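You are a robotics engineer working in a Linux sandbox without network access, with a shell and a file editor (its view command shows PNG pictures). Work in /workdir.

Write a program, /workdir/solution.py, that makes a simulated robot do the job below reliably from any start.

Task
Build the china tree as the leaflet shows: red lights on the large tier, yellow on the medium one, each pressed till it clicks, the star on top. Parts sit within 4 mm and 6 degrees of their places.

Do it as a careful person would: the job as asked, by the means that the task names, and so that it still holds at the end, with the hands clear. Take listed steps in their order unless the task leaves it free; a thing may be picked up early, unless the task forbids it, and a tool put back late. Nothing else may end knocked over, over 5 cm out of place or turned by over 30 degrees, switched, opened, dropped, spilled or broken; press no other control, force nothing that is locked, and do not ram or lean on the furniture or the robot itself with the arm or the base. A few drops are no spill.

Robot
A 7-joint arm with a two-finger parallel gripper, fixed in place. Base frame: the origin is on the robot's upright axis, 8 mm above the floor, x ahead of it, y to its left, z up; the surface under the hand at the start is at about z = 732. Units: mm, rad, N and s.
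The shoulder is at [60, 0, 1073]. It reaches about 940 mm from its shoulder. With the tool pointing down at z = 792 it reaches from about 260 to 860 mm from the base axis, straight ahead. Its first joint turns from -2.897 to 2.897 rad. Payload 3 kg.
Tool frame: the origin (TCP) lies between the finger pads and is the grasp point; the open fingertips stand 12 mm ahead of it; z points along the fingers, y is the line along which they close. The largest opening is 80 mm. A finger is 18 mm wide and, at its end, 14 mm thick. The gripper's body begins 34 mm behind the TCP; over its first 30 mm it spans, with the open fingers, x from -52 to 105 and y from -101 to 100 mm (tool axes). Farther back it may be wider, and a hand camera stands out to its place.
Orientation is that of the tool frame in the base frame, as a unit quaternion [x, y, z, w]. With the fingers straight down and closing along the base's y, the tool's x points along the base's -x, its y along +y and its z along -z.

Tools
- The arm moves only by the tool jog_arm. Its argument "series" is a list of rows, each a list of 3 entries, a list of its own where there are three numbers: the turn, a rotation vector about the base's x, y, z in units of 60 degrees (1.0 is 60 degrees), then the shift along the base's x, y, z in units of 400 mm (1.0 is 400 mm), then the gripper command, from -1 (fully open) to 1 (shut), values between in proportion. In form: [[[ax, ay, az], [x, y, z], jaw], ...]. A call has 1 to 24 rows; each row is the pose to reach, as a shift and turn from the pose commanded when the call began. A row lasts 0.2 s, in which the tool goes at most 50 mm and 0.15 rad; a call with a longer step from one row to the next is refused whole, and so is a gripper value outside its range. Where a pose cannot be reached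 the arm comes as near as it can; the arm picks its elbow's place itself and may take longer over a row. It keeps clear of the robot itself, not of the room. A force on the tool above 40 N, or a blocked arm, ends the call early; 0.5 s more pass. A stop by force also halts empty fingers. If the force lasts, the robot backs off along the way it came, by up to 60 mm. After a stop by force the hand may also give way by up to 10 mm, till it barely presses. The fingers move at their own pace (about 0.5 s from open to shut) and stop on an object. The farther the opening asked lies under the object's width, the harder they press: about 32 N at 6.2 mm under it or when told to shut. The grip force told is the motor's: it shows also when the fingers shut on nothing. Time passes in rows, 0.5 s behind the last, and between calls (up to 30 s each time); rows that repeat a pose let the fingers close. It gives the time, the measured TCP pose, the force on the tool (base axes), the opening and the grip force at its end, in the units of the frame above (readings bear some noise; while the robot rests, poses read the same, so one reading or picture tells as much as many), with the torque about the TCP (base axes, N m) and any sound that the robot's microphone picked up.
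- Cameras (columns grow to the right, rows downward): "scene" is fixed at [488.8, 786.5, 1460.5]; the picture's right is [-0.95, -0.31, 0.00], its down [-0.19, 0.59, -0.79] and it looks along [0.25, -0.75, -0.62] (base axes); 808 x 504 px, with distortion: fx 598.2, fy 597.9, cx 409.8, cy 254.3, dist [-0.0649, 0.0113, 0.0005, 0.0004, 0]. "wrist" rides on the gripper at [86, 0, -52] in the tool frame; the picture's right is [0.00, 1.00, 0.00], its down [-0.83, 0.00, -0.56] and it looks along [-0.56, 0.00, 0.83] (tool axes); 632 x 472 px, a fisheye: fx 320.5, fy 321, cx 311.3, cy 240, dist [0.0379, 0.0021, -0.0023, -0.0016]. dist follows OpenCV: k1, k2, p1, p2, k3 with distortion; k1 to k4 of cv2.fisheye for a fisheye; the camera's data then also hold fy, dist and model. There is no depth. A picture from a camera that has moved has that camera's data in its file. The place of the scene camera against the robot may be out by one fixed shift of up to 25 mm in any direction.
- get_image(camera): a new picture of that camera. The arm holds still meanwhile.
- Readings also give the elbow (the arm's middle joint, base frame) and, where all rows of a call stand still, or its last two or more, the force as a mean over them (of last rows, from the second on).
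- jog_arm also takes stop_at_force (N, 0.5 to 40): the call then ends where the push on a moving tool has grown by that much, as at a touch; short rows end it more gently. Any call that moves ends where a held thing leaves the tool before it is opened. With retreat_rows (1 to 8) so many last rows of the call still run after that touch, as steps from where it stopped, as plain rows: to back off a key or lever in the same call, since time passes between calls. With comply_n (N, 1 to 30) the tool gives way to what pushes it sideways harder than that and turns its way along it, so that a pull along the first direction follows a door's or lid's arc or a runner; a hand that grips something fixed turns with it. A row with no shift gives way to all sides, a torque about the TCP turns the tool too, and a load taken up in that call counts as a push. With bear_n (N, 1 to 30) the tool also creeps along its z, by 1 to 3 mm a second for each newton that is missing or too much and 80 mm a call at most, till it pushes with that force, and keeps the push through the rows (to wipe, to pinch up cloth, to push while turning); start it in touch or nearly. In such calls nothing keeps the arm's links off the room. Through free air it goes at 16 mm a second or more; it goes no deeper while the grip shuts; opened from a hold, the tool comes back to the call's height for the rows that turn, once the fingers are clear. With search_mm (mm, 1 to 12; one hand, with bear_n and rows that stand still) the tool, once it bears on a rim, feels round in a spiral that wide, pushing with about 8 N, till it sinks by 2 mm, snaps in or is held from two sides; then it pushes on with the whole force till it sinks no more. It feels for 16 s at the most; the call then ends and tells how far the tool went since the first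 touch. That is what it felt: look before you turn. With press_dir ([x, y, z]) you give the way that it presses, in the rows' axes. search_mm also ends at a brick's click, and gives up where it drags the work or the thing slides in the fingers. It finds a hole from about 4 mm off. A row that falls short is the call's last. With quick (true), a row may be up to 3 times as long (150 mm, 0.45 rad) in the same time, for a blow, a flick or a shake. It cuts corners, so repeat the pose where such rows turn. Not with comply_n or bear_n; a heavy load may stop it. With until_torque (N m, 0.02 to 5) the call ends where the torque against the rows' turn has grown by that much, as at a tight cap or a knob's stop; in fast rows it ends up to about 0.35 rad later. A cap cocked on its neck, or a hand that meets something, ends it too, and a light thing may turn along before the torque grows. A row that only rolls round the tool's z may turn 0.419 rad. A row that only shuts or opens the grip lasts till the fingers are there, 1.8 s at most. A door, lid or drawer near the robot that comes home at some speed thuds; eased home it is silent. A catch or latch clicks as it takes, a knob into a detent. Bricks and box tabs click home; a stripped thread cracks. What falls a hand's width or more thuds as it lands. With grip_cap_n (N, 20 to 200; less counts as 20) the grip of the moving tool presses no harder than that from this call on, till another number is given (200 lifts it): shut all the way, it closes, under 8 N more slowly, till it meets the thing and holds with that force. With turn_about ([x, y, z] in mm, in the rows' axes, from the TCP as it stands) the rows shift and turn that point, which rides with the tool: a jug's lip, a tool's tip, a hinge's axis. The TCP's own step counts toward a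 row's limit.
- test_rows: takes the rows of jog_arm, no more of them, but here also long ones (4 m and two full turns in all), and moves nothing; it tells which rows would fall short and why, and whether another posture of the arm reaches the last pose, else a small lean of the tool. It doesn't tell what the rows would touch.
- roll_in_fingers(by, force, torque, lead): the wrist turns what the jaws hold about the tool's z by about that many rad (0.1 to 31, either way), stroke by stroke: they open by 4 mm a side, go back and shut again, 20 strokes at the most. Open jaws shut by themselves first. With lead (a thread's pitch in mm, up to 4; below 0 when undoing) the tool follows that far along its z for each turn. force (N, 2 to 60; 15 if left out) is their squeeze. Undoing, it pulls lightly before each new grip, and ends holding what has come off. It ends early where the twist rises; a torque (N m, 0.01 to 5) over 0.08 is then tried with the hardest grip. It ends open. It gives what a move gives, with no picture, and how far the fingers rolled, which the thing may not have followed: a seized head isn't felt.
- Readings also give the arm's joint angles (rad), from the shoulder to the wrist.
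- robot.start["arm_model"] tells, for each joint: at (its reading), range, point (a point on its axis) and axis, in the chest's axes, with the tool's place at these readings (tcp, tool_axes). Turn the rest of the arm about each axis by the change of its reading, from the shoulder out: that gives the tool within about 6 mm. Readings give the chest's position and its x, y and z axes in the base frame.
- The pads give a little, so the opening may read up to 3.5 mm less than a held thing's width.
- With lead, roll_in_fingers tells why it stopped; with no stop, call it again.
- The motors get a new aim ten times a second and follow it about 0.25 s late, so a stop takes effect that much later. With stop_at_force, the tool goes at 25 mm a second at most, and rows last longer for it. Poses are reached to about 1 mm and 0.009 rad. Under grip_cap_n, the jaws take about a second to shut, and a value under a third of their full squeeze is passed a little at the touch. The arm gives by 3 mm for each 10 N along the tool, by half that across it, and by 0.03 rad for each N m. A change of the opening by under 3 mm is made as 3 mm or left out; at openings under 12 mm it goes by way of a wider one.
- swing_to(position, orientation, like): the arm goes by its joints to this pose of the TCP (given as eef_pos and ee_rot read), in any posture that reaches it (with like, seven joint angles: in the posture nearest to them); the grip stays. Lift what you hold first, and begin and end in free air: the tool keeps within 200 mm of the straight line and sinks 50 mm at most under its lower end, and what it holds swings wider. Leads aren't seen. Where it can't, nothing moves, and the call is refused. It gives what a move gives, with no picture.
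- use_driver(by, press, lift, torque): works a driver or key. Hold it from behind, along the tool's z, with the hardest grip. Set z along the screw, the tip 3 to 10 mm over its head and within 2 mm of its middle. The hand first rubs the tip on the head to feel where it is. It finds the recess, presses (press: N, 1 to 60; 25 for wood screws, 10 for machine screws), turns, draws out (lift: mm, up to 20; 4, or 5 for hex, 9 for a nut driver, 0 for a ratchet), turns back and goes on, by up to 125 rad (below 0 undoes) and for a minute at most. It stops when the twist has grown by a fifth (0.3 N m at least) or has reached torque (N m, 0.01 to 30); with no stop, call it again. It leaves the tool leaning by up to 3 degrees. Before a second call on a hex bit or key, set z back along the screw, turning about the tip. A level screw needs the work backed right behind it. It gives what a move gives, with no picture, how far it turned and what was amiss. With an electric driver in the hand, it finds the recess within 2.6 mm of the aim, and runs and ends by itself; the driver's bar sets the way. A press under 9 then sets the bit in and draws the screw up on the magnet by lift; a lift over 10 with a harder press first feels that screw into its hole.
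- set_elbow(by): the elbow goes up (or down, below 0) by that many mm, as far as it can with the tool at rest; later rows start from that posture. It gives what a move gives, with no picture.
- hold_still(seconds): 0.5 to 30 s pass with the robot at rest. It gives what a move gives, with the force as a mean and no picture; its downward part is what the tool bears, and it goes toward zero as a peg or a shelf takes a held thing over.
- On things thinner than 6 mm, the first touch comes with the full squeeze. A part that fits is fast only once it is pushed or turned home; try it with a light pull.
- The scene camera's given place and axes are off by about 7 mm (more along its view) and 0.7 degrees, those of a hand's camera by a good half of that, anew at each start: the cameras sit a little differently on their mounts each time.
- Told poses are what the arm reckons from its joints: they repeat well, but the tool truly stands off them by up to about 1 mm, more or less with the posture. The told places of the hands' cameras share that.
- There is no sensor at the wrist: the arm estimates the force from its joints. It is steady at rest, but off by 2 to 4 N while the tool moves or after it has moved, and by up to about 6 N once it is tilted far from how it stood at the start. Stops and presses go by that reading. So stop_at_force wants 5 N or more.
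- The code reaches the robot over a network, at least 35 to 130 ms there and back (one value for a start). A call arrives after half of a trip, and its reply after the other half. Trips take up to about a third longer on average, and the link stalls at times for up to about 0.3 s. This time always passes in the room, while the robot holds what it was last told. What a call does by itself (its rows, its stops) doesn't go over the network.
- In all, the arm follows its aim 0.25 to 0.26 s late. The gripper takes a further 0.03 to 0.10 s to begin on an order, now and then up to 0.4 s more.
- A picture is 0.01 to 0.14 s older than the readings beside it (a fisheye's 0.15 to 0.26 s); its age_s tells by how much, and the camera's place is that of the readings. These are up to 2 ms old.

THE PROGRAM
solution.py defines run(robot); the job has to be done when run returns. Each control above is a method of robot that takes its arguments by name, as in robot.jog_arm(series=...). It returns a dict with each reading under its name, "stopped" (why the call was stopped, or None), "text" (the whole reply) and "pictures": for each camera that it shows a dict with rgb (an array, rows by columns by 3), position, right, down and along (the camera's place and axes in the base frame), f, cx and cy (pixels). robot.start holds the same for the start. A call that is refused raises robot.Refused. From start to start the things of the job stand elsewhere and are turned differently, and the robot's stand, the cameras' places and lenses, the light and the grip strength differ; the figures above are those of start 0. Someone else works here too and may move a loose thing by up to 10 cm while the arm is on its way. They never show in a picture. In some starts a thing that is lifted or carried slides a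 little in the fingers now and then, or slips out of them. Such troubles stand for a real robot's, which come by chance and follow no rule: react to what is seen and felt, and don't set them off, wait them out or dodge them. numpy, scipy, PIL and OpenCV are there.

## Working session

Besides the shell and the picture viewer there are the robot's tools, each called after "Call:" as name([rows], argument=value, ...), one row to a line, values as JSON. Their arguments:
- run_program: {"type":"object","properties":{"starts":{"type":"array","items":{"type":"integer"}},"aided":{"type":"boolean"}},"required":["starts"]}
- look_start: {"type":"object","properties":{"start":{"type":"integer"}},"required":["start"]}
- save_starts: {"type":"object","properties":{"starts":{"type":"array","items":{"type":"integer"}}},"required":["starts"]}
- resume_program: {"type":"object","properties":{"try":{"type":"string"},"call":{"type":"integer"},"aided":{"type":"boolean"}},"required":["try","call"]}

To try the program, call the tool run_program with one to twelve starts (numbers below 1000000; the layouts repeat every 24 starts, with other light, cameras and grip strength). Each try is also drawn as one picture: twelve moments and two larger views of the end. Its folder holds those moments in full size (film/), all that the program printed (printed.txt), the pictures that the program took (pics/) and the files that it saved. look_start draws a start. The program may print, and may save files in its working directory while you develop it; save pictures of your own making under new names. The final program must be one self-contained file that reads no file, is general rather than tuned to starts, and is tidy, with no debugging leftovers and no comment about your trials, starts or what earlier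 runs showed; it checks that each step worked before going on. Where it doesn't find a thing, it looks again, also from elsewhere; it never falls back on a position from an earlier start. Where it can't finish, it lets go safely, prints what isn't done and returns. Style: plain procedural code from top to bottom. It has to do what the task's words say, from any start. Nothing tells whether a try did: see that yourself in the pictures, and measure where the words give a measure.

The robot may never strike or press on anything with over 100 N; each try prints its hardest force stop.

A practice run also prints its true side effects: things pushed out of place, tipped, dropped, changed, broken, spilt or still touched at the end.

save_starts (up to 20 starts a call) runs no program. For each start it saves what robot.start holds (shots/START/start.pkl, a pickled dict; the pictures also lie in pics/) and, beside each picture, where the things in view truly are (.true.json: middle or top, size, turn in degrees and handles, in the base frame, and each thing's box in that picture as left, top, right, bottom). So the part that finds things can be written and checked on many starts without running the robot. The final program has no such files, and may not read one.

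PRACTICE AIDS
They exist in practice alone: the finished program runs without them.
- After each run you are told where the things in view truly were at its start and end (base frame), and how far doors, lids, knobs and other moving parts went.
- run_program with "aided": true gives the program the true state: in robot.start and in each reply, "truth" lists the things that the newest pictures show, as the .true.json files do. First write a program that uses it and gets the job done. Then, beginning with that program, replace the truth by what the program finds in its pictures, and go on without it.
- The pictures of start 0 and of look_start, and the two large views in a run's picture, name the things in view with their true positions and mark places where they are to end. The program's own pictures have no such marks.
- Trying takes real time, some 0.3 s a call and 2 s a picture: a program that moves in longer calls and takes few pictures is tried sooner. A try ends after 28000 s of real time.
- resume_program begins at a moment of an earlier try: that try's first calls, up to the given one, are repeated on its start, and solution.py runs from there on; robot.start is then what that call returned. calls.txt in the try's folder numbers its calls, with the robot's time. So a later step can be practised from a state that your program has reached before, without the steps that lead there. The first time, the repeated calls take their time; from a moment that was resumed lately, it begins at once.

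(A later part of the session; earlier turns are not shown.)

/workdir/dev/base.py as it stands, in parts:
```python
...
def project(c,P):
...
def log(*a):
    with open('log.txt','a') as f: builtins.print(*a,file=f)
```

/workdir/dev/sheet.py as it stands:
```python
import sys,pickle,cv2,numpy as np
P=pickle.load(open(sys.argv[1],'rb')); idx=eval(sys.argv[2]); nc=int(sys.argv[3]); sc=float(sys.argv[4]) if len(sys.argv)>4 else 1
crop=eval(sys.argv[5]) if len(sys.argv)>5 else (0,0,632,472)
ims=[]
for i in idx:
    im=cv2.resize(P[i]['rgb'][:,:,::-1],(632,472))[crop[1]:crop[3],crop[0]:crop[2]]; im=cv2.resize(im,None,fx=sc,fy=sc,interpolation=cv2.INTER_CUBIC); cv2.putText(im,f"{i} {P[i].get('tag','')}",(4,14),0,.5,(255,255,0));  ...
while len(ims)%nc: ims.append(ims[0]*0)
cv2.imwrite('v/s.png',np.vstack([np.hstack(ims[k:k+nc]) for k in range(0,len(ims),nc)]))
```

Call:
run_program(starts=[0,1,2,3,8,9,11,12,15,16], aided=true)

```text
start 0: the program ran to its end; ended at 57 s after 46 calls; force stops 0; side effects: none; picture: runs/015_start0/film.png
truly, at the start (base frame, mm): china tree plinth middle [677.0, 57.0, 776.0], turned -90.0 degrees; large tree tier middle [680.0, 318.0, 771.0], turned 12.0 degrees; medium tree tier middle [701.0, -122.0, 769.0], turned -89.0 degrees; small tree tier middle [680.0, -352.0, 774.0], turned -41.0 degrees; tree star middle [542.0, -241.0, 773.0], turned -95.0 degrees; red tree light middle [512.0, -334.0, 738.0], turned 40.0 degrees; red tree light middle [868.0, -222.0, 738.0], turned 155.0 degrees; red tree light middle [406.0, -123.0, 738.0], turned -153.0 degrees; red tree light middle [537.0, 87.0, 738.0], turned 133.0 degrees; yellow tree light middle [824.0, 62.0, 738.0], turned -166.0 degrees; yellow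 tree light middle [472.0, 16.0, 738.0], turned -60.0 degrees; yellow tree light middle [558.0, 146.0, 738.0], turned -128.0 degrees; yellow tree light middle [443.0, -277.0, 738.0], turned 172.0 degrees; drilled teak block middle [549.0, -159.0, 742.0], turned -95.0 degrees
truly, at the end (base frame, mm): china tree plinth middle [677.0, 57.0, 776.0], turned -90.0 degrees; large tree tier middle [680.0, 318.0, 771.0], turned 12.0 degrees; medium tree tier middle [701.0, -122.0, 769.0], turned -89.0 degrees; small tree tier middle [680.0, -352.0, 774.0], turned -41.0 degrees; tree star middle [542.0, -241.0, 773.0], turned -95.0 degrees; red tree light middle [512.0, -334.0, 738.0], turned 40.0 degrees; red tree light middle [868.0, -222.0, 738.0], turned 155.0 degrees; red tree light middle [406.0, -123.0, 738.0], turned -153.0 degrees; red tree light middle [537.0, 87.0, 738.0], turned 133.0 degrees; yellow tree light middle [824.0, 62.0, 738.0], turned -166.0 degrees; yellow tree light middle [472.0, 16.0, 738.0], turned -60.0 degrees; yellow tree light middle [558.0, 146.0, 738.0], turned -128.0 degrees; yellow tree light middle [443.0, -277.0, 738.0], turned 172.0 degrees; drilled teak block middle [549.0, -159.0, 742.0], turned -95.0 degrees; christmas card middle [955.0, -460.0, 792.0], turned -112.0 degrees; christmas card middle [976.0, -291.0, 800.0], turned -100.0 degrees

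start 1: the program ran to its end; ended at 55 s after 46 calls; force stops 0; side effects: none; picture: runs/015_start1/film.png
truly, at the start (base frame, mm): china tree plinth middle [473.0, 671.0, 777.0], turned -33.0 degrees; large tree tier middle [248.0, 835.0, 773.0], turned -88.0 degrees; medium tree tier middle [660.0, 583.0, 771.0], turned -36.0 degrees; small tree tier middle [761.0, 325.0, 776.0], turned 84.0 degrees; tree star middle [598.0, 362.0, 774.0], turned -44.0 degrees; red tree light middle [316.0, 493.0, 740.0], turned -167.0 degrees; red tree light middle [405.0, 483.0, 740.0], turned 135.0 degrees; red tree light middle [422.0, 335.0, 740.0], turned 78.0 degrees; red tree light middle [470.0, 372.0, 740.0], turned 48.0 degrees; yellow tree light middle [351.0, 380.0, 740.0], turned -24.0 degrees; yellow tree light middle [327.0, 643.0, 740.0], turned 61.0 degrees; yellow tree light middle [734.0, 489.0, 740.0], turned -126.0 degrees; yellow tree light middle [600.0, 283.0, 740.0], turned 42.0 degrees
truly, at the end (base frame, mm): china tree plinth middle [473.0, 671.0, 777.0], turned -33.0 degrees; large tree tier middle [248.0, 835.0, 773.0], turned -88.0 degrees; medium tree tier middle [660.0, 583.0, 771.0], turned -36.0 degrees; small tree tier middle [761.0, 325.0, 776.0], turned 84.0 degrees; tree star middle [598.0, 362.0, 774.0], turned -44.0 degrees; red tree light middle [316.0, 493.0, 740.0], turned -167.0 degrees; red tree light middle [405.0, 483.0, 740.0], turned 135.0 degrees; red tree light middle [422.0, 335.0, 740.0], turned 78.0 degrees; red tree light middle [470.0, 372.0, 740.0], turned 48.0 degrees; yellow tree light middle [351.0, 380.0, 740.0], turned -24.0 degrees; yellow tree light middle [327.0, 643.0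, 740.0], turned 61.0 degrees; yellow tree light middle [734.0, 489.0, 740.0], turned -126.0 degrees; yellow tree light middle [600.0, 283.0, 740.0], turned 42.0 degrees; drilled teak block middle [539.0, 419.0, 744.0], turned -44.0 degrees; christmas card middle [1041.0, 529.0, 794.0], turned -62.0 degrees; christmas card middle [926.0, 654.0, 801.0], turned -50.0 degrees

start 2: the program ran to its end; ended at 56 s after 46 calls; force stops 0; side effects: none; picture: runs/015_start2/film.png
truly, at the start (base frame, mm): china tree plinth middle [244.0, 488.0, 778.0], turned 122.0 degrees; large tree tier middle [150.0, 767.0, 773.0], turned -132.0 degrees; medium tree tier middle [625.0, 656.0, 771.0], turned 137.0 degrees; small tree tier middle [762.0, 350.0, 776.0], turned -72.0 degrees; tree star middle [557.0, 295.0, 775.0], turned -48.0 degrees; red tree light middle [263.0, 284.0, 741.0], turned -73.0 degrees; red tree light middle [313.0, 314.0, 741.0], turned 28.0 degrees; red tree light middle [605.0, 506.0, 741.0], turned 117.0 degrees; red tree light middle [402.0, 538.0, 741.0], turned -47.0 degrees; yellow tree light middle [457.0, 551.0, 741.0], turned 55.0 degrees; yellow tree light middle [614.0, 374.0, 741.0], turned -31.0 degrees; yellow tree light middle [397.0, 328.0, 741.0], turned 89.0 degrees; yellow tree light middle [467.0, 279.0, 741.0], turned -66.0 degrees
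truly, at the end (base frame, mm): china tree plinth middle [244.0, 488.0, 778.0], turned 122.0 degrees; large tree tier middle [150.0, 767.0, 773.0], turned -132.0 degrees; medium tree tier middle [625.0, 656.0, 771.0], turned 137.0 degrees; small tree tier middle [762.0, 350.0, 776.0], turned -72.0 degrees; tree star middle [557.0, 295.0, 775.0], turned -48.0 degrees; red tree light middle [263.0, 284.0, 741.0], turned -73.0 degrees; red tree light middle [313.0, 314.0, 741.0], turned 28.0 degrees; red tree light middle [605.0, 506.0, 741.0], turned 117.0 degrees; red tree light middle [402.0, 538.0, 741.0], turned -47.0 degrees; yellow tree light middle [457.0, 551.0, 741.0], turned 55.0 degrees; yellow tree light middle [614.0, 374.0, 741.0], turned -31.0 degrees; yellow tree light middle [397.0, 328.0, 741.0], turned 89.0 degrees; yellow tree light middle [467.0, 279.0, 741.0], turned -66.0 degrees; christmas card middle [904.0, 565.0, 802.0], turned -54.0 degrees; christmas card middle [1010.0, 432.0, 794.0], turned -66.0 degrees; drilled teak block middle [503.0, 357.0, 744.0], turned -48.0 degrees

start 3: the program ran to its end; ended at 58 s after 46 calls; force stops 0; side effects: none; picture: runs/015_start3/film.png
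truly, at the start (base frame, mm): china tree plinth middle [291.0, 582.0, 777.0], turned 155.0 degrees; large tree tier middle [118.0, 803.0, 772.0], turned -54.0 degrees; medium tree tier middle [545.0, 548.0, 770.0], turned -35.0 degrees; small tree tier middle [619.0, 407.0, 775.0], turned -40.0 degrees; tree star middle [520.0, 347.0, 774.0], turned -40.0 degrees; red tree light middle [371.0, 686.0, 739.0], turned 154.0 degrees; red tree light middle [345.0, 272.0, 739.0], turned 84.0 degrees; red tree light middle [728.0, 459.0, 739.0], turned -119.0 degrees; yellow tree light middle [382.0, 337.0, 739.0], turned 48.0 degrees; yellow tree light middle [460.0, 728.0, 739.0], turned -66.0 degrees; yellow tree light middle [405.0, 757.0, 739.0], turned -156.0 degrees; yellow tree light middle [706.0, 325.0, 739.0], turned 60.0 degrees; drilled teak block middle [457.0, 400.0, 743.0], turned -40.0 degrees
truly, at the end (base frame, mm): china tree plinth middle [291.0, 582.0, 777.0], turned 155.0 degrees; large tree tier middle [118.0, 803.0, 772.0], turned -54.0 degrees; medium tree tier middle [545.0, 548.0, 770.0], turned -35.0 degrees; small tree tier middle [619.0, 407.0, 775.0], turned -40.0 degrees; tree star middle [520.0, 347.0, 774.0], turned -40.0 degrees; red tree light middle [371.0, 686.0, 739.0], turned 154.0 degrees; red tree light middle [731.0, 377.0, 739.0], turned -117.0 degrees; red tree light middle [345.0, 272.0, 739.0], turned 84.0 degrees; red tree light middle [728.0, 459.0, 739.0], turned -119.0 degrees; yellow tree light middle [382.0, 337.0, 739.0], turned 48.0 degrees; yellow tree light middle [460.0, 728.0, 739.0], turned -66.0 degrees; yellow tree light middle [405.0, 757.0, 739.0], turned -156.0 degrees; yellow tree light middle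 [706.0, 325.0, 739.0], turned 60.0 degrees; drilled teak block middle [457.0, 400.0, 743.0], turned -40.0 degrees; christmas card middle [824.0, 664.0, 801.0], turned -46.0 degrees; christmas card middle [948.0, 549.0, 793.0], turned -58.0 degrees

start 8: the program ran to its end; ended at 58 s after 46 calls; force stops 0; side effects: none; picture: runs/015_start8/film.png
truly, at the start (base frame, mm): china tree plinth middle [482.0, 673.0, 780.0], turned 37.0 degrees; large tree tier middle [179.0, 794.0, 776.0], turned 143.0 degrees; medium tree tier middle [625.0, 558.0, 774.0], turned -38.0 degrees; small tree tier middle [777.0, 473.0, 779.0], turned 129.0 degrees; tree star middle [615.0, 374.0, 777.0], turned -38.0 degrees; red tree light middle [330.0, 632.0, 743.0], turned 106.0 degrees; red tree light middle [300.0, 471.0, 743.0], turned 174.0 degrees; red tree light middle [237.0, 557.0, 743.0], turned 25.0 degrees; red tree light middle [353.0, 548.0, 743.0], turned 144.0 degrees; yellow tree light middle [385.0, 491.0, 743.0], turned 19.0 degrees; yellow tree light middle [425.0, 242.0, 743.0], turned -61.0 degrees; yellow tree light middle [529.0, 317.0, 743.0], turned 137.0 degrees; yellow tree light middle [354.0, 400.0, 743.0], turned -100.0 degrees
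truly, at the end (base frame, mm): china tree plinth middle [482.0, 673.0, 780.0], turned 37.0 degrees; large tree tier middle [179.0, 794.0, 776.0], turned 143.0 degrees; medium tree tier middle [625.0, 558.0, 774.0], turned -38.0 degrees; small tree tier middle [777.0, 473.0, 779.0], turned 129.0 degrees; tree star middle [615.0, 374.0, 777.0], turned -38.0 degrees; red tree light middle [330.0, 632.0, 743.0], turned 106.0 degrees; red tree light middle [300.0, 471.0, 743.0], turned 174.0 degrees; red tree light middle [237.0, 557.0, 743.0], turned 25.0 degrees; red tree light middle [353.0, 548.0, 743.0], turned 144.0 degrees; yellow tree light middle [385.0, 491.0, 743.0], turned 19.0 degrees; yellow tree light middle [425.0, 242.0, 743.0], turned -61.0 degrees; yellow tree light middle [529.0, 317.0, 743.0], turned 137.0 degrees; yellow tree light middle [354.0, 400.0, 743.0], turned -100.0 degrees; christmas card middle [898.0, 660.0, 804.0], turned -47.0 degrees; christmas card middle [1019.0, 541.0, 797.0], turned -59.0 degrees; drilled teak block middle [551.0, 424.0, 747.0], turned -38.0 degrees

start 9: the program ran to its end; ended at 60 s after 46 calls; force stops 0; side effects: none; picture: runs/015_start9/film.png
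truly, at the start (base frame, mm): china tree plinth middle [415.0, 604.0, 788.0], turned -48.0 degrees; large tree tier middle [200.0, 764.0, 783.0], turned -43.0 degrees; medium tree tier middle [633.0, 448.0, 781.0], turned -45.0 degrees; small tree tier middle [388.0, 248.0, 786.0], turned -76.0 degrees; tree star middle [564.0, 256.0, 784.0], turned -50.0 degrees; red tree light middle [748.0, 269.0, 750.0], turned 92.0 degrees; red tree light middle [618.0, 271.0, 750.0], turned 47.0 degrees; red tree light middle [687.0, 321.0, 750.0], turned 137.0 degrees; red tree light middle [369.0, 469.0, 750.0], turned 89.0 degrees; yellow tree light middle [515.0, 144.0, 750.0], turned 52.0 degrees; yellow tree light middle [581.0, 622.0, 750.0], turned 165.0 degrees; yellow tree light middle [661.0, 202.0, 750.0], turned -112.0 degrees; yellow tree light middle [409.0, 414.0, 750.0], turned 61.0 degrees; drilled teak block middle [512.0, 319.0, 754.0], turned -50.0 degrees
truly, at the end (base frame, mm): china tree plinth middle [415.0, 604.0, 788.0], turned -48.0 degrees; large tree tier middle [200.0, 764.0, 783.0], turned -43.0 degrees; medium tree tier middle [633.0, 448.0, 781.0], turned -45.0 degrees; small tree tier middle [388.0, 248.0, 786.0], turned -76.0 degrees; tree star middle [564.0, 256.0, 784.0], turned -50.0 degrees; red tree light middle [748.0, 269.0, 750.0], turned 92.0 degrees; red tree light middle [618.0, 271.0, 750.0], turned 47.0 degrees; red tree light middle [687.0, 321.0, 750.0], turned 137.0 degrees; red tree light middle [369.0, 469.0, 750.0], turned 89.0 degrees; yellow tree light middle [515.0, 144.0, 750.0], turned 52.0 degrees; yellow tree light middle [581.0, 622.0, 750.0], turned 165.0 degrees; yellow tree light middle [661.0, 202.0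, 750.0], turned -112.0 degrees; yellow tree light middle [409.0, 414.0, 750.0], turned 61.0 degrees; drilled teak block middle [512.0, 319.0, 754.0], turned -50.0 degrees

start 11: the program ran to its end; ended at 57 s after 46 calls; force stops 0; side effects: none; picture: runs/015_start11/film.png
truly, at the start (base frame, mm): china tree plinth middle [600.0, -309.0, 779.0], turned -139.0 degrees; large tree tier middle [814.0, -87.0, 774.0], turned -95.0 degrees; medium tree tier middle [581.0, -563.0, 772.0], turned -138.0 degrees; small tree tier middle [353.0, -594.0, 777.0], turned 30.0 degrees; tree star middle [289.0, -431.0, 776.0], turned -133.0 degrees; red tree light middle [458.0, -407.0, 741.0], turned -96.0 degrees; red tree light middle [667.0, -404.0, 741.0], turned 75.0 degrees; red tree light middle [502.0, -157.0, 741.0], turned 117.0 degrees; red tree light middle [559.0, -198.0, 741.0], turned 66.0 degrees; yellow tree light middle [547.0, -131.0, 741.0], turned -144.0 degrees; yellow tree light middle [736.0, -445.0, 741.0], turned -74.0 degrees; yellow tree light middle [741.0, -380.0, 741.0], turned -62.0 degrees; yellow tree light middle [478.0, -688.0, 741.0], turned 32.0 degrees; drilled teak block middle [346.0, -371.0, 745.0], turned -133.0 degrees
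truly, at the end (base frame, mm): china tree plinth middle [600.0, -309.0, 779.0], turned -139.0 degrees; large tree tier middle [814.0, -87.0, 774.0], turned -95.0 degrees; medium tree tier middle [581.0, -563.0, 772.0], turned -138.0 degrees; small tree tier middle [353.0, -594.0, 777.0], turned 30.0 degrees; tree star middle [289.0, -431.0, 776.0], turned -133.0 degrees; red tree light middle [458.0, -407.0, 741.0], turned -96.0 degrees; red tree light middle [667.0, -404.0, 741.0], turned 75.0 degrees; red tree light middle [502.0, -157.0, 741.0], turned 117.0 degrees; red tree light middle [559.0, -198.0, 741.0], turned 66.0 degrees; yellow tree light middle [547.0, -131.0, 741.0], turned -144.0 degrees; yellow tree light middle [736.0, -445.0, 741.0], turned -74.0 degrees; yellow tree light middle [741.0, -380.0, 741.0], turned -62.0 degrees; yellow tree light middle [478.0, -688.0, 741.0], turned 32.0 degrees; drilled teak block middle [346.0, -371.0, 745.0], turned -133.0 degrees; christmas card middle [569.0, -812.0, 803.0], turned -147.0 degrees; christmas card middle [431.0, -911.0, 795.0], turned -159.0 degrees

start 12: the program ran to its end; ended at 60 s after 46 calls; force stops 0; side effects: none; picture: runs/015_start12/film.png
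truly, at the start (base frame, mm): china tree plinth middle [693.0, 271.0, 782.0], turned -92.0 degrees; large tree tier middle [719.0, 592.0, 777.0], turned 122.0 degrees; medium tree tier middle [755.0, 88.0, 775.0], turned -98.0 degrees; small tree tier middle [829.0, -88.0, 780.0], turned 96.0 degrees; tree star middle [584.0, -22.0, 779.0], turned -92.0 degrees; red tree light middle [540.0, 12.0, 744.0], turned 172.0 degrees; red tree light middle [350.0, 123.0, 744.0], turned 177.0 degrees; red tree light middle [652.0, -106.0, 744.0], turned 88.0 degrees; red tree light middle [647.0, 72.0, 744.0], turned 79.0 degrees; yellow tree light middle [751.0, 385.0, 744.0], turned 24.0 degrees; yellow tree light middle [691.0, 402.0, 744.0], turned 98.0 degrees; yellow tree light middle [503.0, 168.0, 744.0], turned -12.0 degrees; yellow tree light middle [585.0, 331.0, 744.0], turned -119.0 degrees
truly, at the end (base frame, mm): china tree plinth middle [693.0, 271.0, 782.0], turned -92.0 degrees; large tree tier middle [719.0, 592.0, 777.0], turned 122.0 degrees; medium tree tier middle [755.0, 88.0, 775.0], turned -98.0 degrees; small tree tier middle [829.0, -88.0, 780.0], turned 96.0 degrees; tree star middle [584.0, -22.0, 779.0], turned -92.0 degrees; red tree light middle [652.0, -106.0, 744.0], turned 88.0 degrees; yellow tree light middle [751.0, 385.0, 744.0], turned 24.0 degrees; yellow tree light middle [691.0, 402.0, 744.0], turned 98.0 degrees; yellow tree light middle [503.0, 168.0, 744.0], turned -12.0 degrees; yellow tree light middle [585.0, 331.0, 744.0], turned -119.0 degrees; christmas card middle [1021.0, -69.0, 806.0], turned -98.0 degrees; christmas card middle [1005.0, -237.0, 798.0], turned -110.0 degrees; drilled teak block middle [587.0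, 60.0, 748.0], turned -92.0 degrees

start 15: the program ran to its end; ended at 58 s after 46 calls; force stops 0; side effects: none; picture: runs/015_start15/film.png
truly, at the start (base frame, mm): china tree plinth middle [607.0, 373.0, 788.0], turned -84.0 degrees; large tree tier middle [576.0, 634.0, 783.0], turned -135.0 degrees; medium tree tier middle [871.0, 262.0, 781.0], turned 159.0 degrees; small tree tier middle [837.0, 69.0, 786.0], turned -53.0 degrees; tree star middle [563.0, 73.0, 785.0], turned -86.0 degrees; red tree light middle [436.0, 73.0, 750.0], turned 3.0 degrees; red tree light middle [579.0, 127.0, 773.0], turned -101.0 degrees; red tree light middle [466.0, 403.0, 750.0], turned 76.0 degrees; red tree light middle [714.0, 128.0, 750.0], turned -170.0 degrees; yellow tree light middle [729.0, 413.0, 750.0], turned 167.0 degrees; yellow tree light middle [496.0, 301.0, 750.0], turned -165.0 degrees; yellow tree light middle [425.0, 371.0, 750.0], turned -82.0 degrees; yellow tree light middle [567.0, -2.0, 750.0], turned 67.0 degrees
truly, at the end (base frame, mm): china tree plinth middle [607.0, 373.0, 788.0], turned -84.0 degrees; large tree tier middle [576.0, 634.0, 783.0], turned -135.0 degrees; medium tree tier middle [871.0, 262.0, 781.0], turned 159.0 degrees; small tree tier middle [837.0, 69.0, 786.0], turned -53.0 degrees; tree star middle [563.0, 73.0, 785.0], turned -86.0 degrees; red tree light middle [436.0, 73.0, 750.0], turned 3.0 degrees; red tree light middle [579.0, 127.0, 773.0], turned -101.0 degrees; red tree light middle [466.0, 403.0, 750.0], turned 76.0 degrees; red tree light middle [714.0, 128.0, 750.0], turned -170.0 degrees; yellow tree light middle [729.0, 413.0, 750.0], turned 167.0 degrees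; yellow tree light middle [496.0, 301.0, 750.0], turned -165.0 degrees; yellow tree light middle [425.0, 371.0, 750.0], turned -82.0 degrees; yellow tree light middle [567.0, -2.0, 750.0], turned 67.0 degrees; christmas card middle [987.0, 92.0, 812.0], turned -90.0 degrees; christmas card middle [995.0, -77.0, 804.0], turned -102.0 degrees; drilled teak block middle [557.0, 155.0, 754.0], turned -86.0 degrees

start 16: the program ran to its end; ended at 62 s after 46 calls; force stops 0; side effects: none; picture: runs/015_start16/film.png
truly, at the start (base frame, mm): china tree plinth middle [586.0, 120.0, 784.0], turned 87.0 degrees; large tree tier middle [622.0, 341.0, 779.0], turned 176.0 degrees; medium tree tier middle [713.0, -109.0, 777.0], turned 86.0 degrees; small tree tier middle [701.0, -271.0, 782.0], turned -104.0 degrees; tree star middle [566.0, -223.0, 780.0], turned -96.0 degrees; red tree light middle [371.0, -100.0, 746.0], turned 52.0 degrees; red tree light middle [719.0, 155.0, 746.0], turned -87.0 degrees; red tree light middle [616.0, -12.0, 746.0], turned 56.0 degrees; red tree light middle [861.0, -52.0, 746.0], turned -81.0 degrees; yellow tree light middle [486.0, -200.0, 746.0], turned -139.0 degrees; yellow tree light middle [660.0, -358.0, 746.0], turned 36.0 degrees; yellow tree light middle [530.0, 14.0, 746.0], turned -120.0 degrees; yellow tree light middle [941.0, -50.0, 746.0], turned -125.0 degrees
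truly, at the end (base frame, mm): china tree plinth middle [586.0, 120.0, 784.0], turned 87.0 degrees; large tree tier middle [622.0, 341.0, 779.0], turned 176.0 degrees; medium tree tier middle [713.0, -109.0, 777.0], turned 86.0 degrees; small tree tier middle [701.0, -271.0, 782.0], turned -104.0 degrees; tree star middle [566.0, -223.0, 780.0], turned -96.0 degrees; red tree light middle [371.0, -100.0, 746.0], turned 52.0 degrees; red tree light middle [719.0, 155.0, 746.0], turned -87.0 degrees; red tree light middle [616.0, -12.0, 746.0], turned 56.0 degrees; red tree light middle [861.0, -52.0, 746.0], turned -81.0 degrees; yellow tree light middle [486.0, -200.0, 746.0], turned -139.0 degrees; yellow tree light middle [660.0, -358.0, 746.0], turned 36.0 degrees; drilled teak block middle [574.0, -141.0, 750.0], turned -96.0 degrees; christmas card middle [999.0, -298.0, 807.0], turned -102.0 degrees; christmas card middle [972.0, -465.0, 800.0], turned -114.0 degrees
```

```bash
cd /workdir; cat runs/015_*/log.txt; python dev/sheet.py runs/015_start16/pics.pkl "[0,1,2,3,4,5,6,7,8,9,10,11]" 4 0.72
```

```text
cat: 'runs/015_*/log.txt': No such file or directory
```

View /workdir/v/s.png

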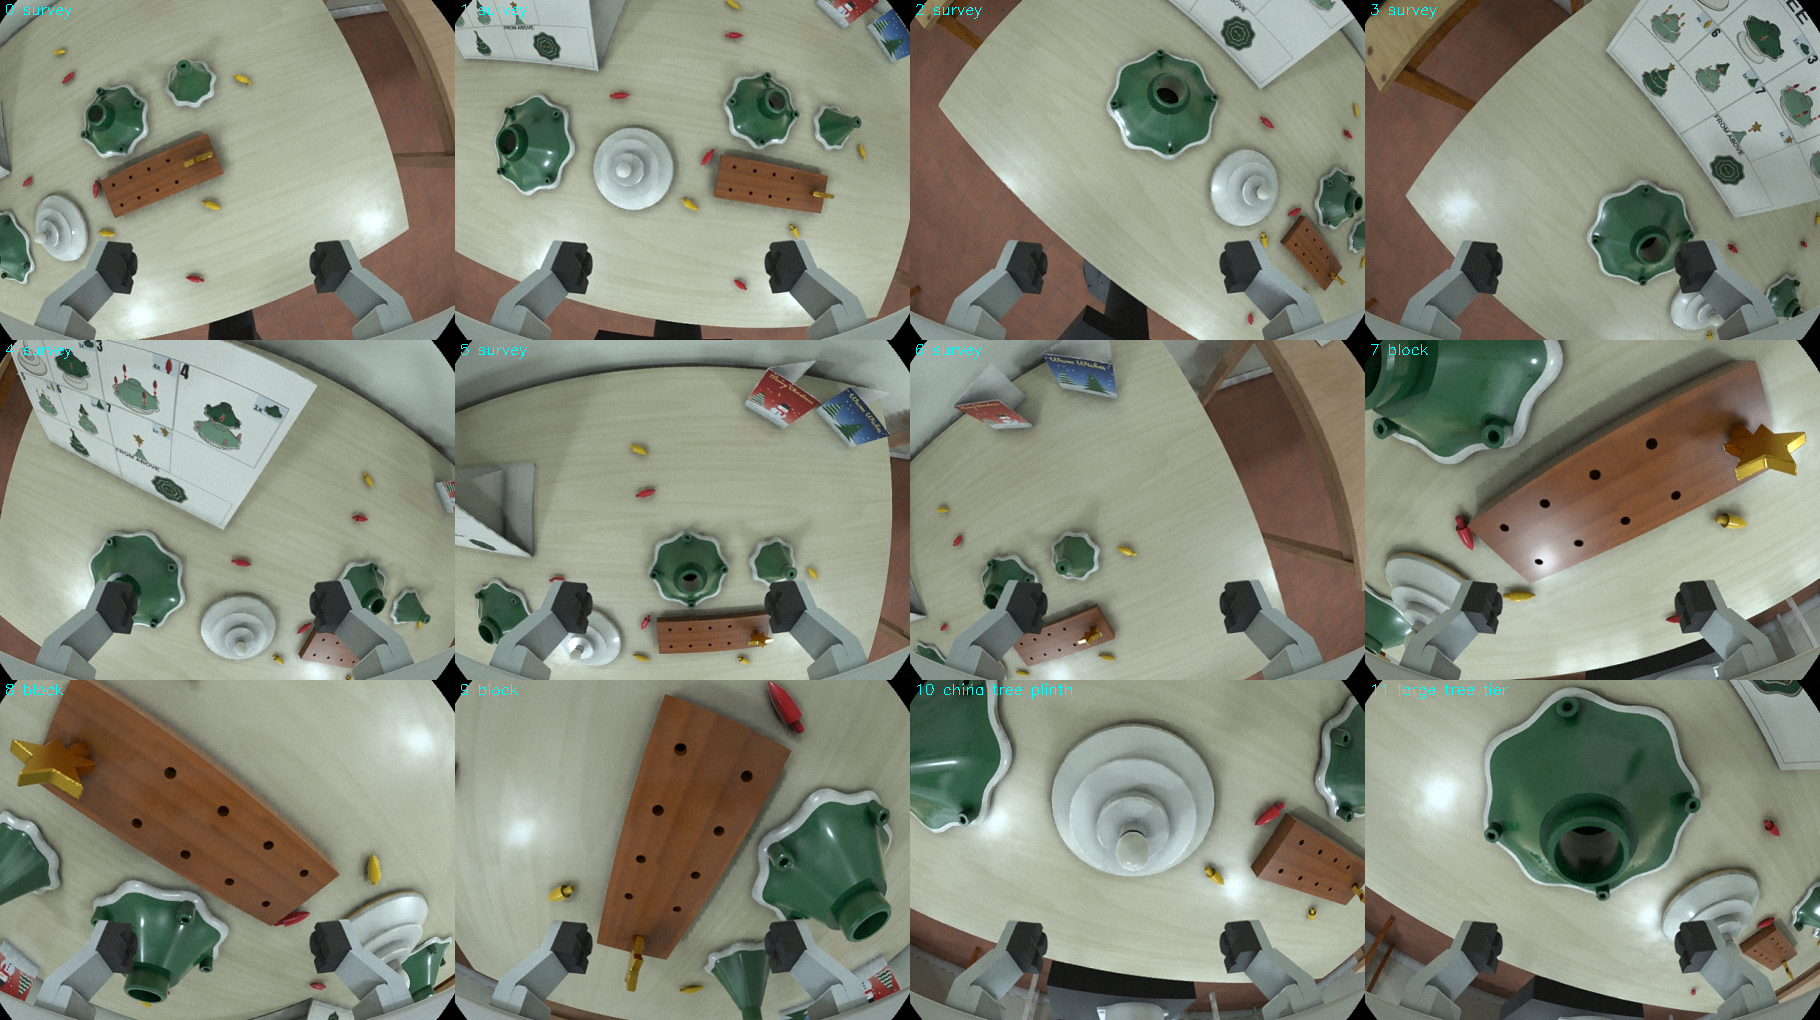

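```bash
cd /workdir; cat > dev/col.py <<'EOF'
exec(open('dev/base.py').read())
import glob
rows=[]
for d in sorted(glob.glob('runs/015_*')):
    P=pickle.load(open(d+'/pics.pkl','rb'))
    out={}
    for c in P[:7]:
        im=cv2.GaussianBlur(c['rgb'].astype(np.float32),(0,0),1)+4; L=np.log(im); f=np.dstack([L[...,0]-L[...,1],L[...,2]-L[...,1],im[...,1]])
        out.setdefault('tab',[]).append(np.median(f[100:330,150:480].reshape(-1,3),0))
        for t in c['truth']:
            n=t['name'][:3]; X=np.array(t['centre']); z=t['foot_top_z'][0]
            if n in('chi','lar'): a=np.arange(12)*.52; X=np.c_[X[0]+55*np.cos(a),X[1]+55*np.sin(a),a*0+z+(15 if n=='chi' else 40)]
            if n in('med','sma','chr'): continue
            if 'leaf' in t['name']: n='lea'; X=t['centre']+np.random.randn(30,3)*20
            u=np.atleast_2d(project(c,X)).round().astype(int)
            if u.min()>20 and u[:,0].max()<600 and u[:,1].max()<330: out.setdefault(n,[]).append(np.median(f[u[:,1],u[:,0]],0))
    t=np.median(out['tab'],0)
    print(d[9:],t,np.std(out['tab'],0)[:2],' '.join(f"{k}({m[0]-t[0]:.2f},{m[1]-t[1]:.2f},{m[2]/t[2]:.2f})" for k in sorted(out) for m in [np.median(out[k],0)] if k!='tab'))
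    r=[]
    for c in (P[1],P[5]):
        im=cv2.GaussianBlur(c['rgb'].astype(np.float32),(0,0),1.5)+4; L=np.log(im)
        a=L[...,0]-L[...,1]-t[0]; b=L[...,2]-L[...,1]-t[1]
        r.append(cv2.resize(np.dstack([128+b*500,128-(a+b)*170,128+a*500]).clip(0,255).astype(np.uint8),None,fx=.6,fy=.6))
    rows.append(np.vstack(r))
cv2.imwrite('v/s.png',np.hstack(rows[:5]))
EOF
python dev/col.py
```

```text
start0 [  0.08  -0.18 163.86] [0.   0.01] chi(-0.04,0.12,1.12) dri(0.44,-0.30,0.50) lar(-0.27,-0.10,0.62) lea(-0.03,0.12,1.13) red(1.05,0.16,0.29) tre(0.36,-0.89,0.46) yel(0.16,-1.00,0.87)
start1 [  0.01  -0.14 158.73] [0.   0.01] chi(-0.04,0.11,1.04) dri(0.45,-0.32,0.44) lar(-0.31,-0.11,0.58) red(1.08,0.18,0.31) tre(0.53,-1.24,0.38) yel(0.17,-1.18,0.82)
start11 [  0.05  -0.19 171.25] [0.   0.01] chi(-0.04,0.11,1.07) dri(0.43,-0.26,0.48) lar(-0.36,-0.14,0.63) red(1.00,0.14,0.31) tre(0.34,-0.80,0.48) yel(0.14,-0.77,0.88)
start12 [  0.06  -0.19 152.38] [0.   0.01] chi(-0.04,0.12,1.12) dri(0.45,-0.32,0.46) lar(-0.27,-0.08,0.60) red(1.11,0.18,0.27) tre(0.28,-1.02,0.60) yel(0.16,-0.98,0.88)
start15 [  0.05  -0.19 151.92] [0. 0.] chi(-0.04,0.11,1.09) dri(0.45,-0.29,0.46) lar(-0.31,-0.14,0.59) red(0.97,0.12,0.34) tre(0.35,-1.01,0.51) yel(0.15,-0.87,0.96)
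start16 [ -0.04  -0.13 169.65] [0.   0.01] chi(-0.04,0.12,1.11) dri(0.44,-0.29,0.48) lar(-0.38,-0.13,0.60) lea(-0.03,0.11,0.99) red(1.05,0.15,0.33) tre(0.28,-0.96,0.62) yel(0.16,-0.92,0.91)
start2 [  0.03  -0.18 173.23] [0. 0.] chi(-0.04,0.11,1.09) dri(0.46,-0.35,0.47) lar(-0.31,-0.14,0.58) red(0.90,0.08,0.33) tre(0.28,-0.84,0.55) yel(0.15,-0.92,0.85)
start3 [  0.08  -0.2  159.49] [0.   0.01] chi(-0.04,0.12,1.14) dri(0.46,-0.32,0.45) lar(-0.32,-0.10,0.64) red(0.47,0.03,0.45) tre(0.45,-0.81,0.42) yel(0.14,-0.66,0.80)
start8 [  0.06  -0.17 178.58] [0.   0.01] chi(-0.04,0.11,1.00) dri(0.44,-0.30,0.43) lar(-0.32,-0.13,0.62) red(0.93,0.16,0.30) tre(0.56,-1.05,0.31) yel(0.16,-1.00,0.75)
start9 [  0.02  -0.19 177.5 ] [0. 0.] chi(-0.04,0.12,1.11) dri(0.46,-0.33,0.42) lar(-0.35,-0.14,0.57) red(0.54,0.08,0.38) tre(0.46,-0.78,0.39) yel(0.13,-0.72,0.73)
```

View /workdir/v/s.png

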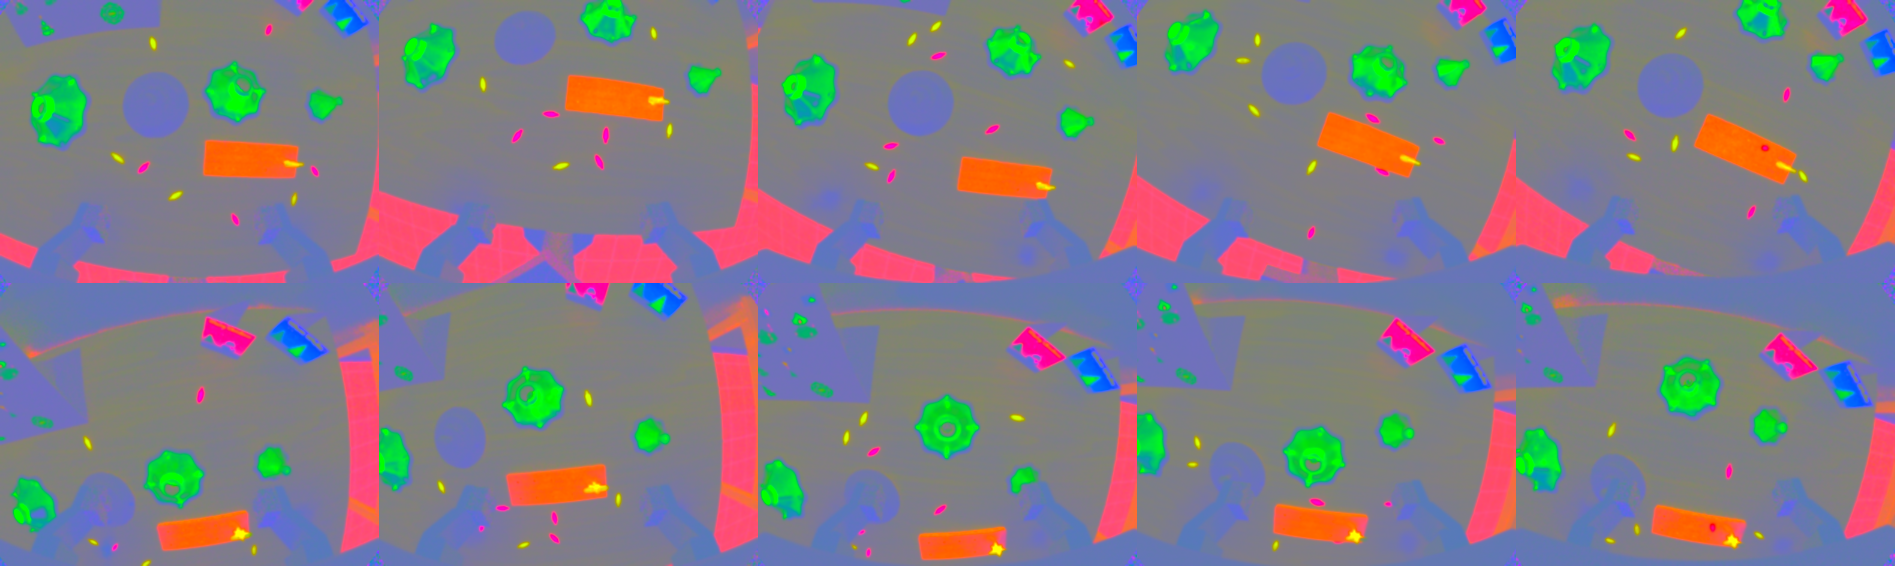

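```bash
cd /workdir; python -c "
import pickle,cv2,numpy as np,glob
ims=[]
for r in ('007','009'):
    P=pickle.load(open(f'runs/{r}_start0/pics.pkl','rb')); print([(i,c['tag'],c['w'],c['rgb'].shape[1]) for i,c in enumerate(P)])
    Q=[c for c in P if 9<c['w']<12.5 and c['rgb'].shape[1]==632]
    for c in [Q[0],Q[len(Q)//2],Q[-1]]:
        im=cv2.resize(c['rgb'][230:460,220:390,::-1],None,fx=2,fy=2,interpolation=cv2.INTER_CUBIC); cv2.putText(im,c['tag'],(4,14),0,.5,(255,255,0)); ims.append(im)
cv2.imwrite('v/s.png',np.hstack(ims))
P=pickle.load(open('runs/004_start0/pics.pkl','rb'))
a=cv2.resize(P[23]['rgb'][160:220,245:365,::-1],None,fx=6,fy=6,interpolation=cv2.INTER_CUBIC)
b=[cv2.resize(P[i]['rgb'][60:330,170:450,::-1],(373,360),interpolation=cv2.INTER_CUBIC) for i in (20,21,6)]
t=np.hstack([a]+b);s=np.hstack(ims)
cv2.imwrite('v/s.png',np.vstack([s,np.pad(t,((0,0),(0,s.shape[1]-t.shape[1]),(0,0)))]))
"
```

```text
[(0, 'B', 30.1, 632), (1, 'Bpre', 30.1, 632), (2, 'Bgrip', 10.9, 632), (3, 'Blift', 10.9, 632), (4, 'h80', 11.2, 632), (5, 'h40', 11.2, 632), (6, 'h20', 11.2, 632), (7, 'h4', 11.2, 632), (8, 'h4', 11.2, 808), (9, 'in', 11.2, 632), (10, 'pushed', 11.2, 632), (11, 'done', 30.1, 632)]
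[(0, 'free', 25.0, 632), (1, 'regrip', 11.2, 632), (2, 'over', 11.2, 632), (3, 'p', 11.2, 632), (4, 'p', 11.2, 632)]
```

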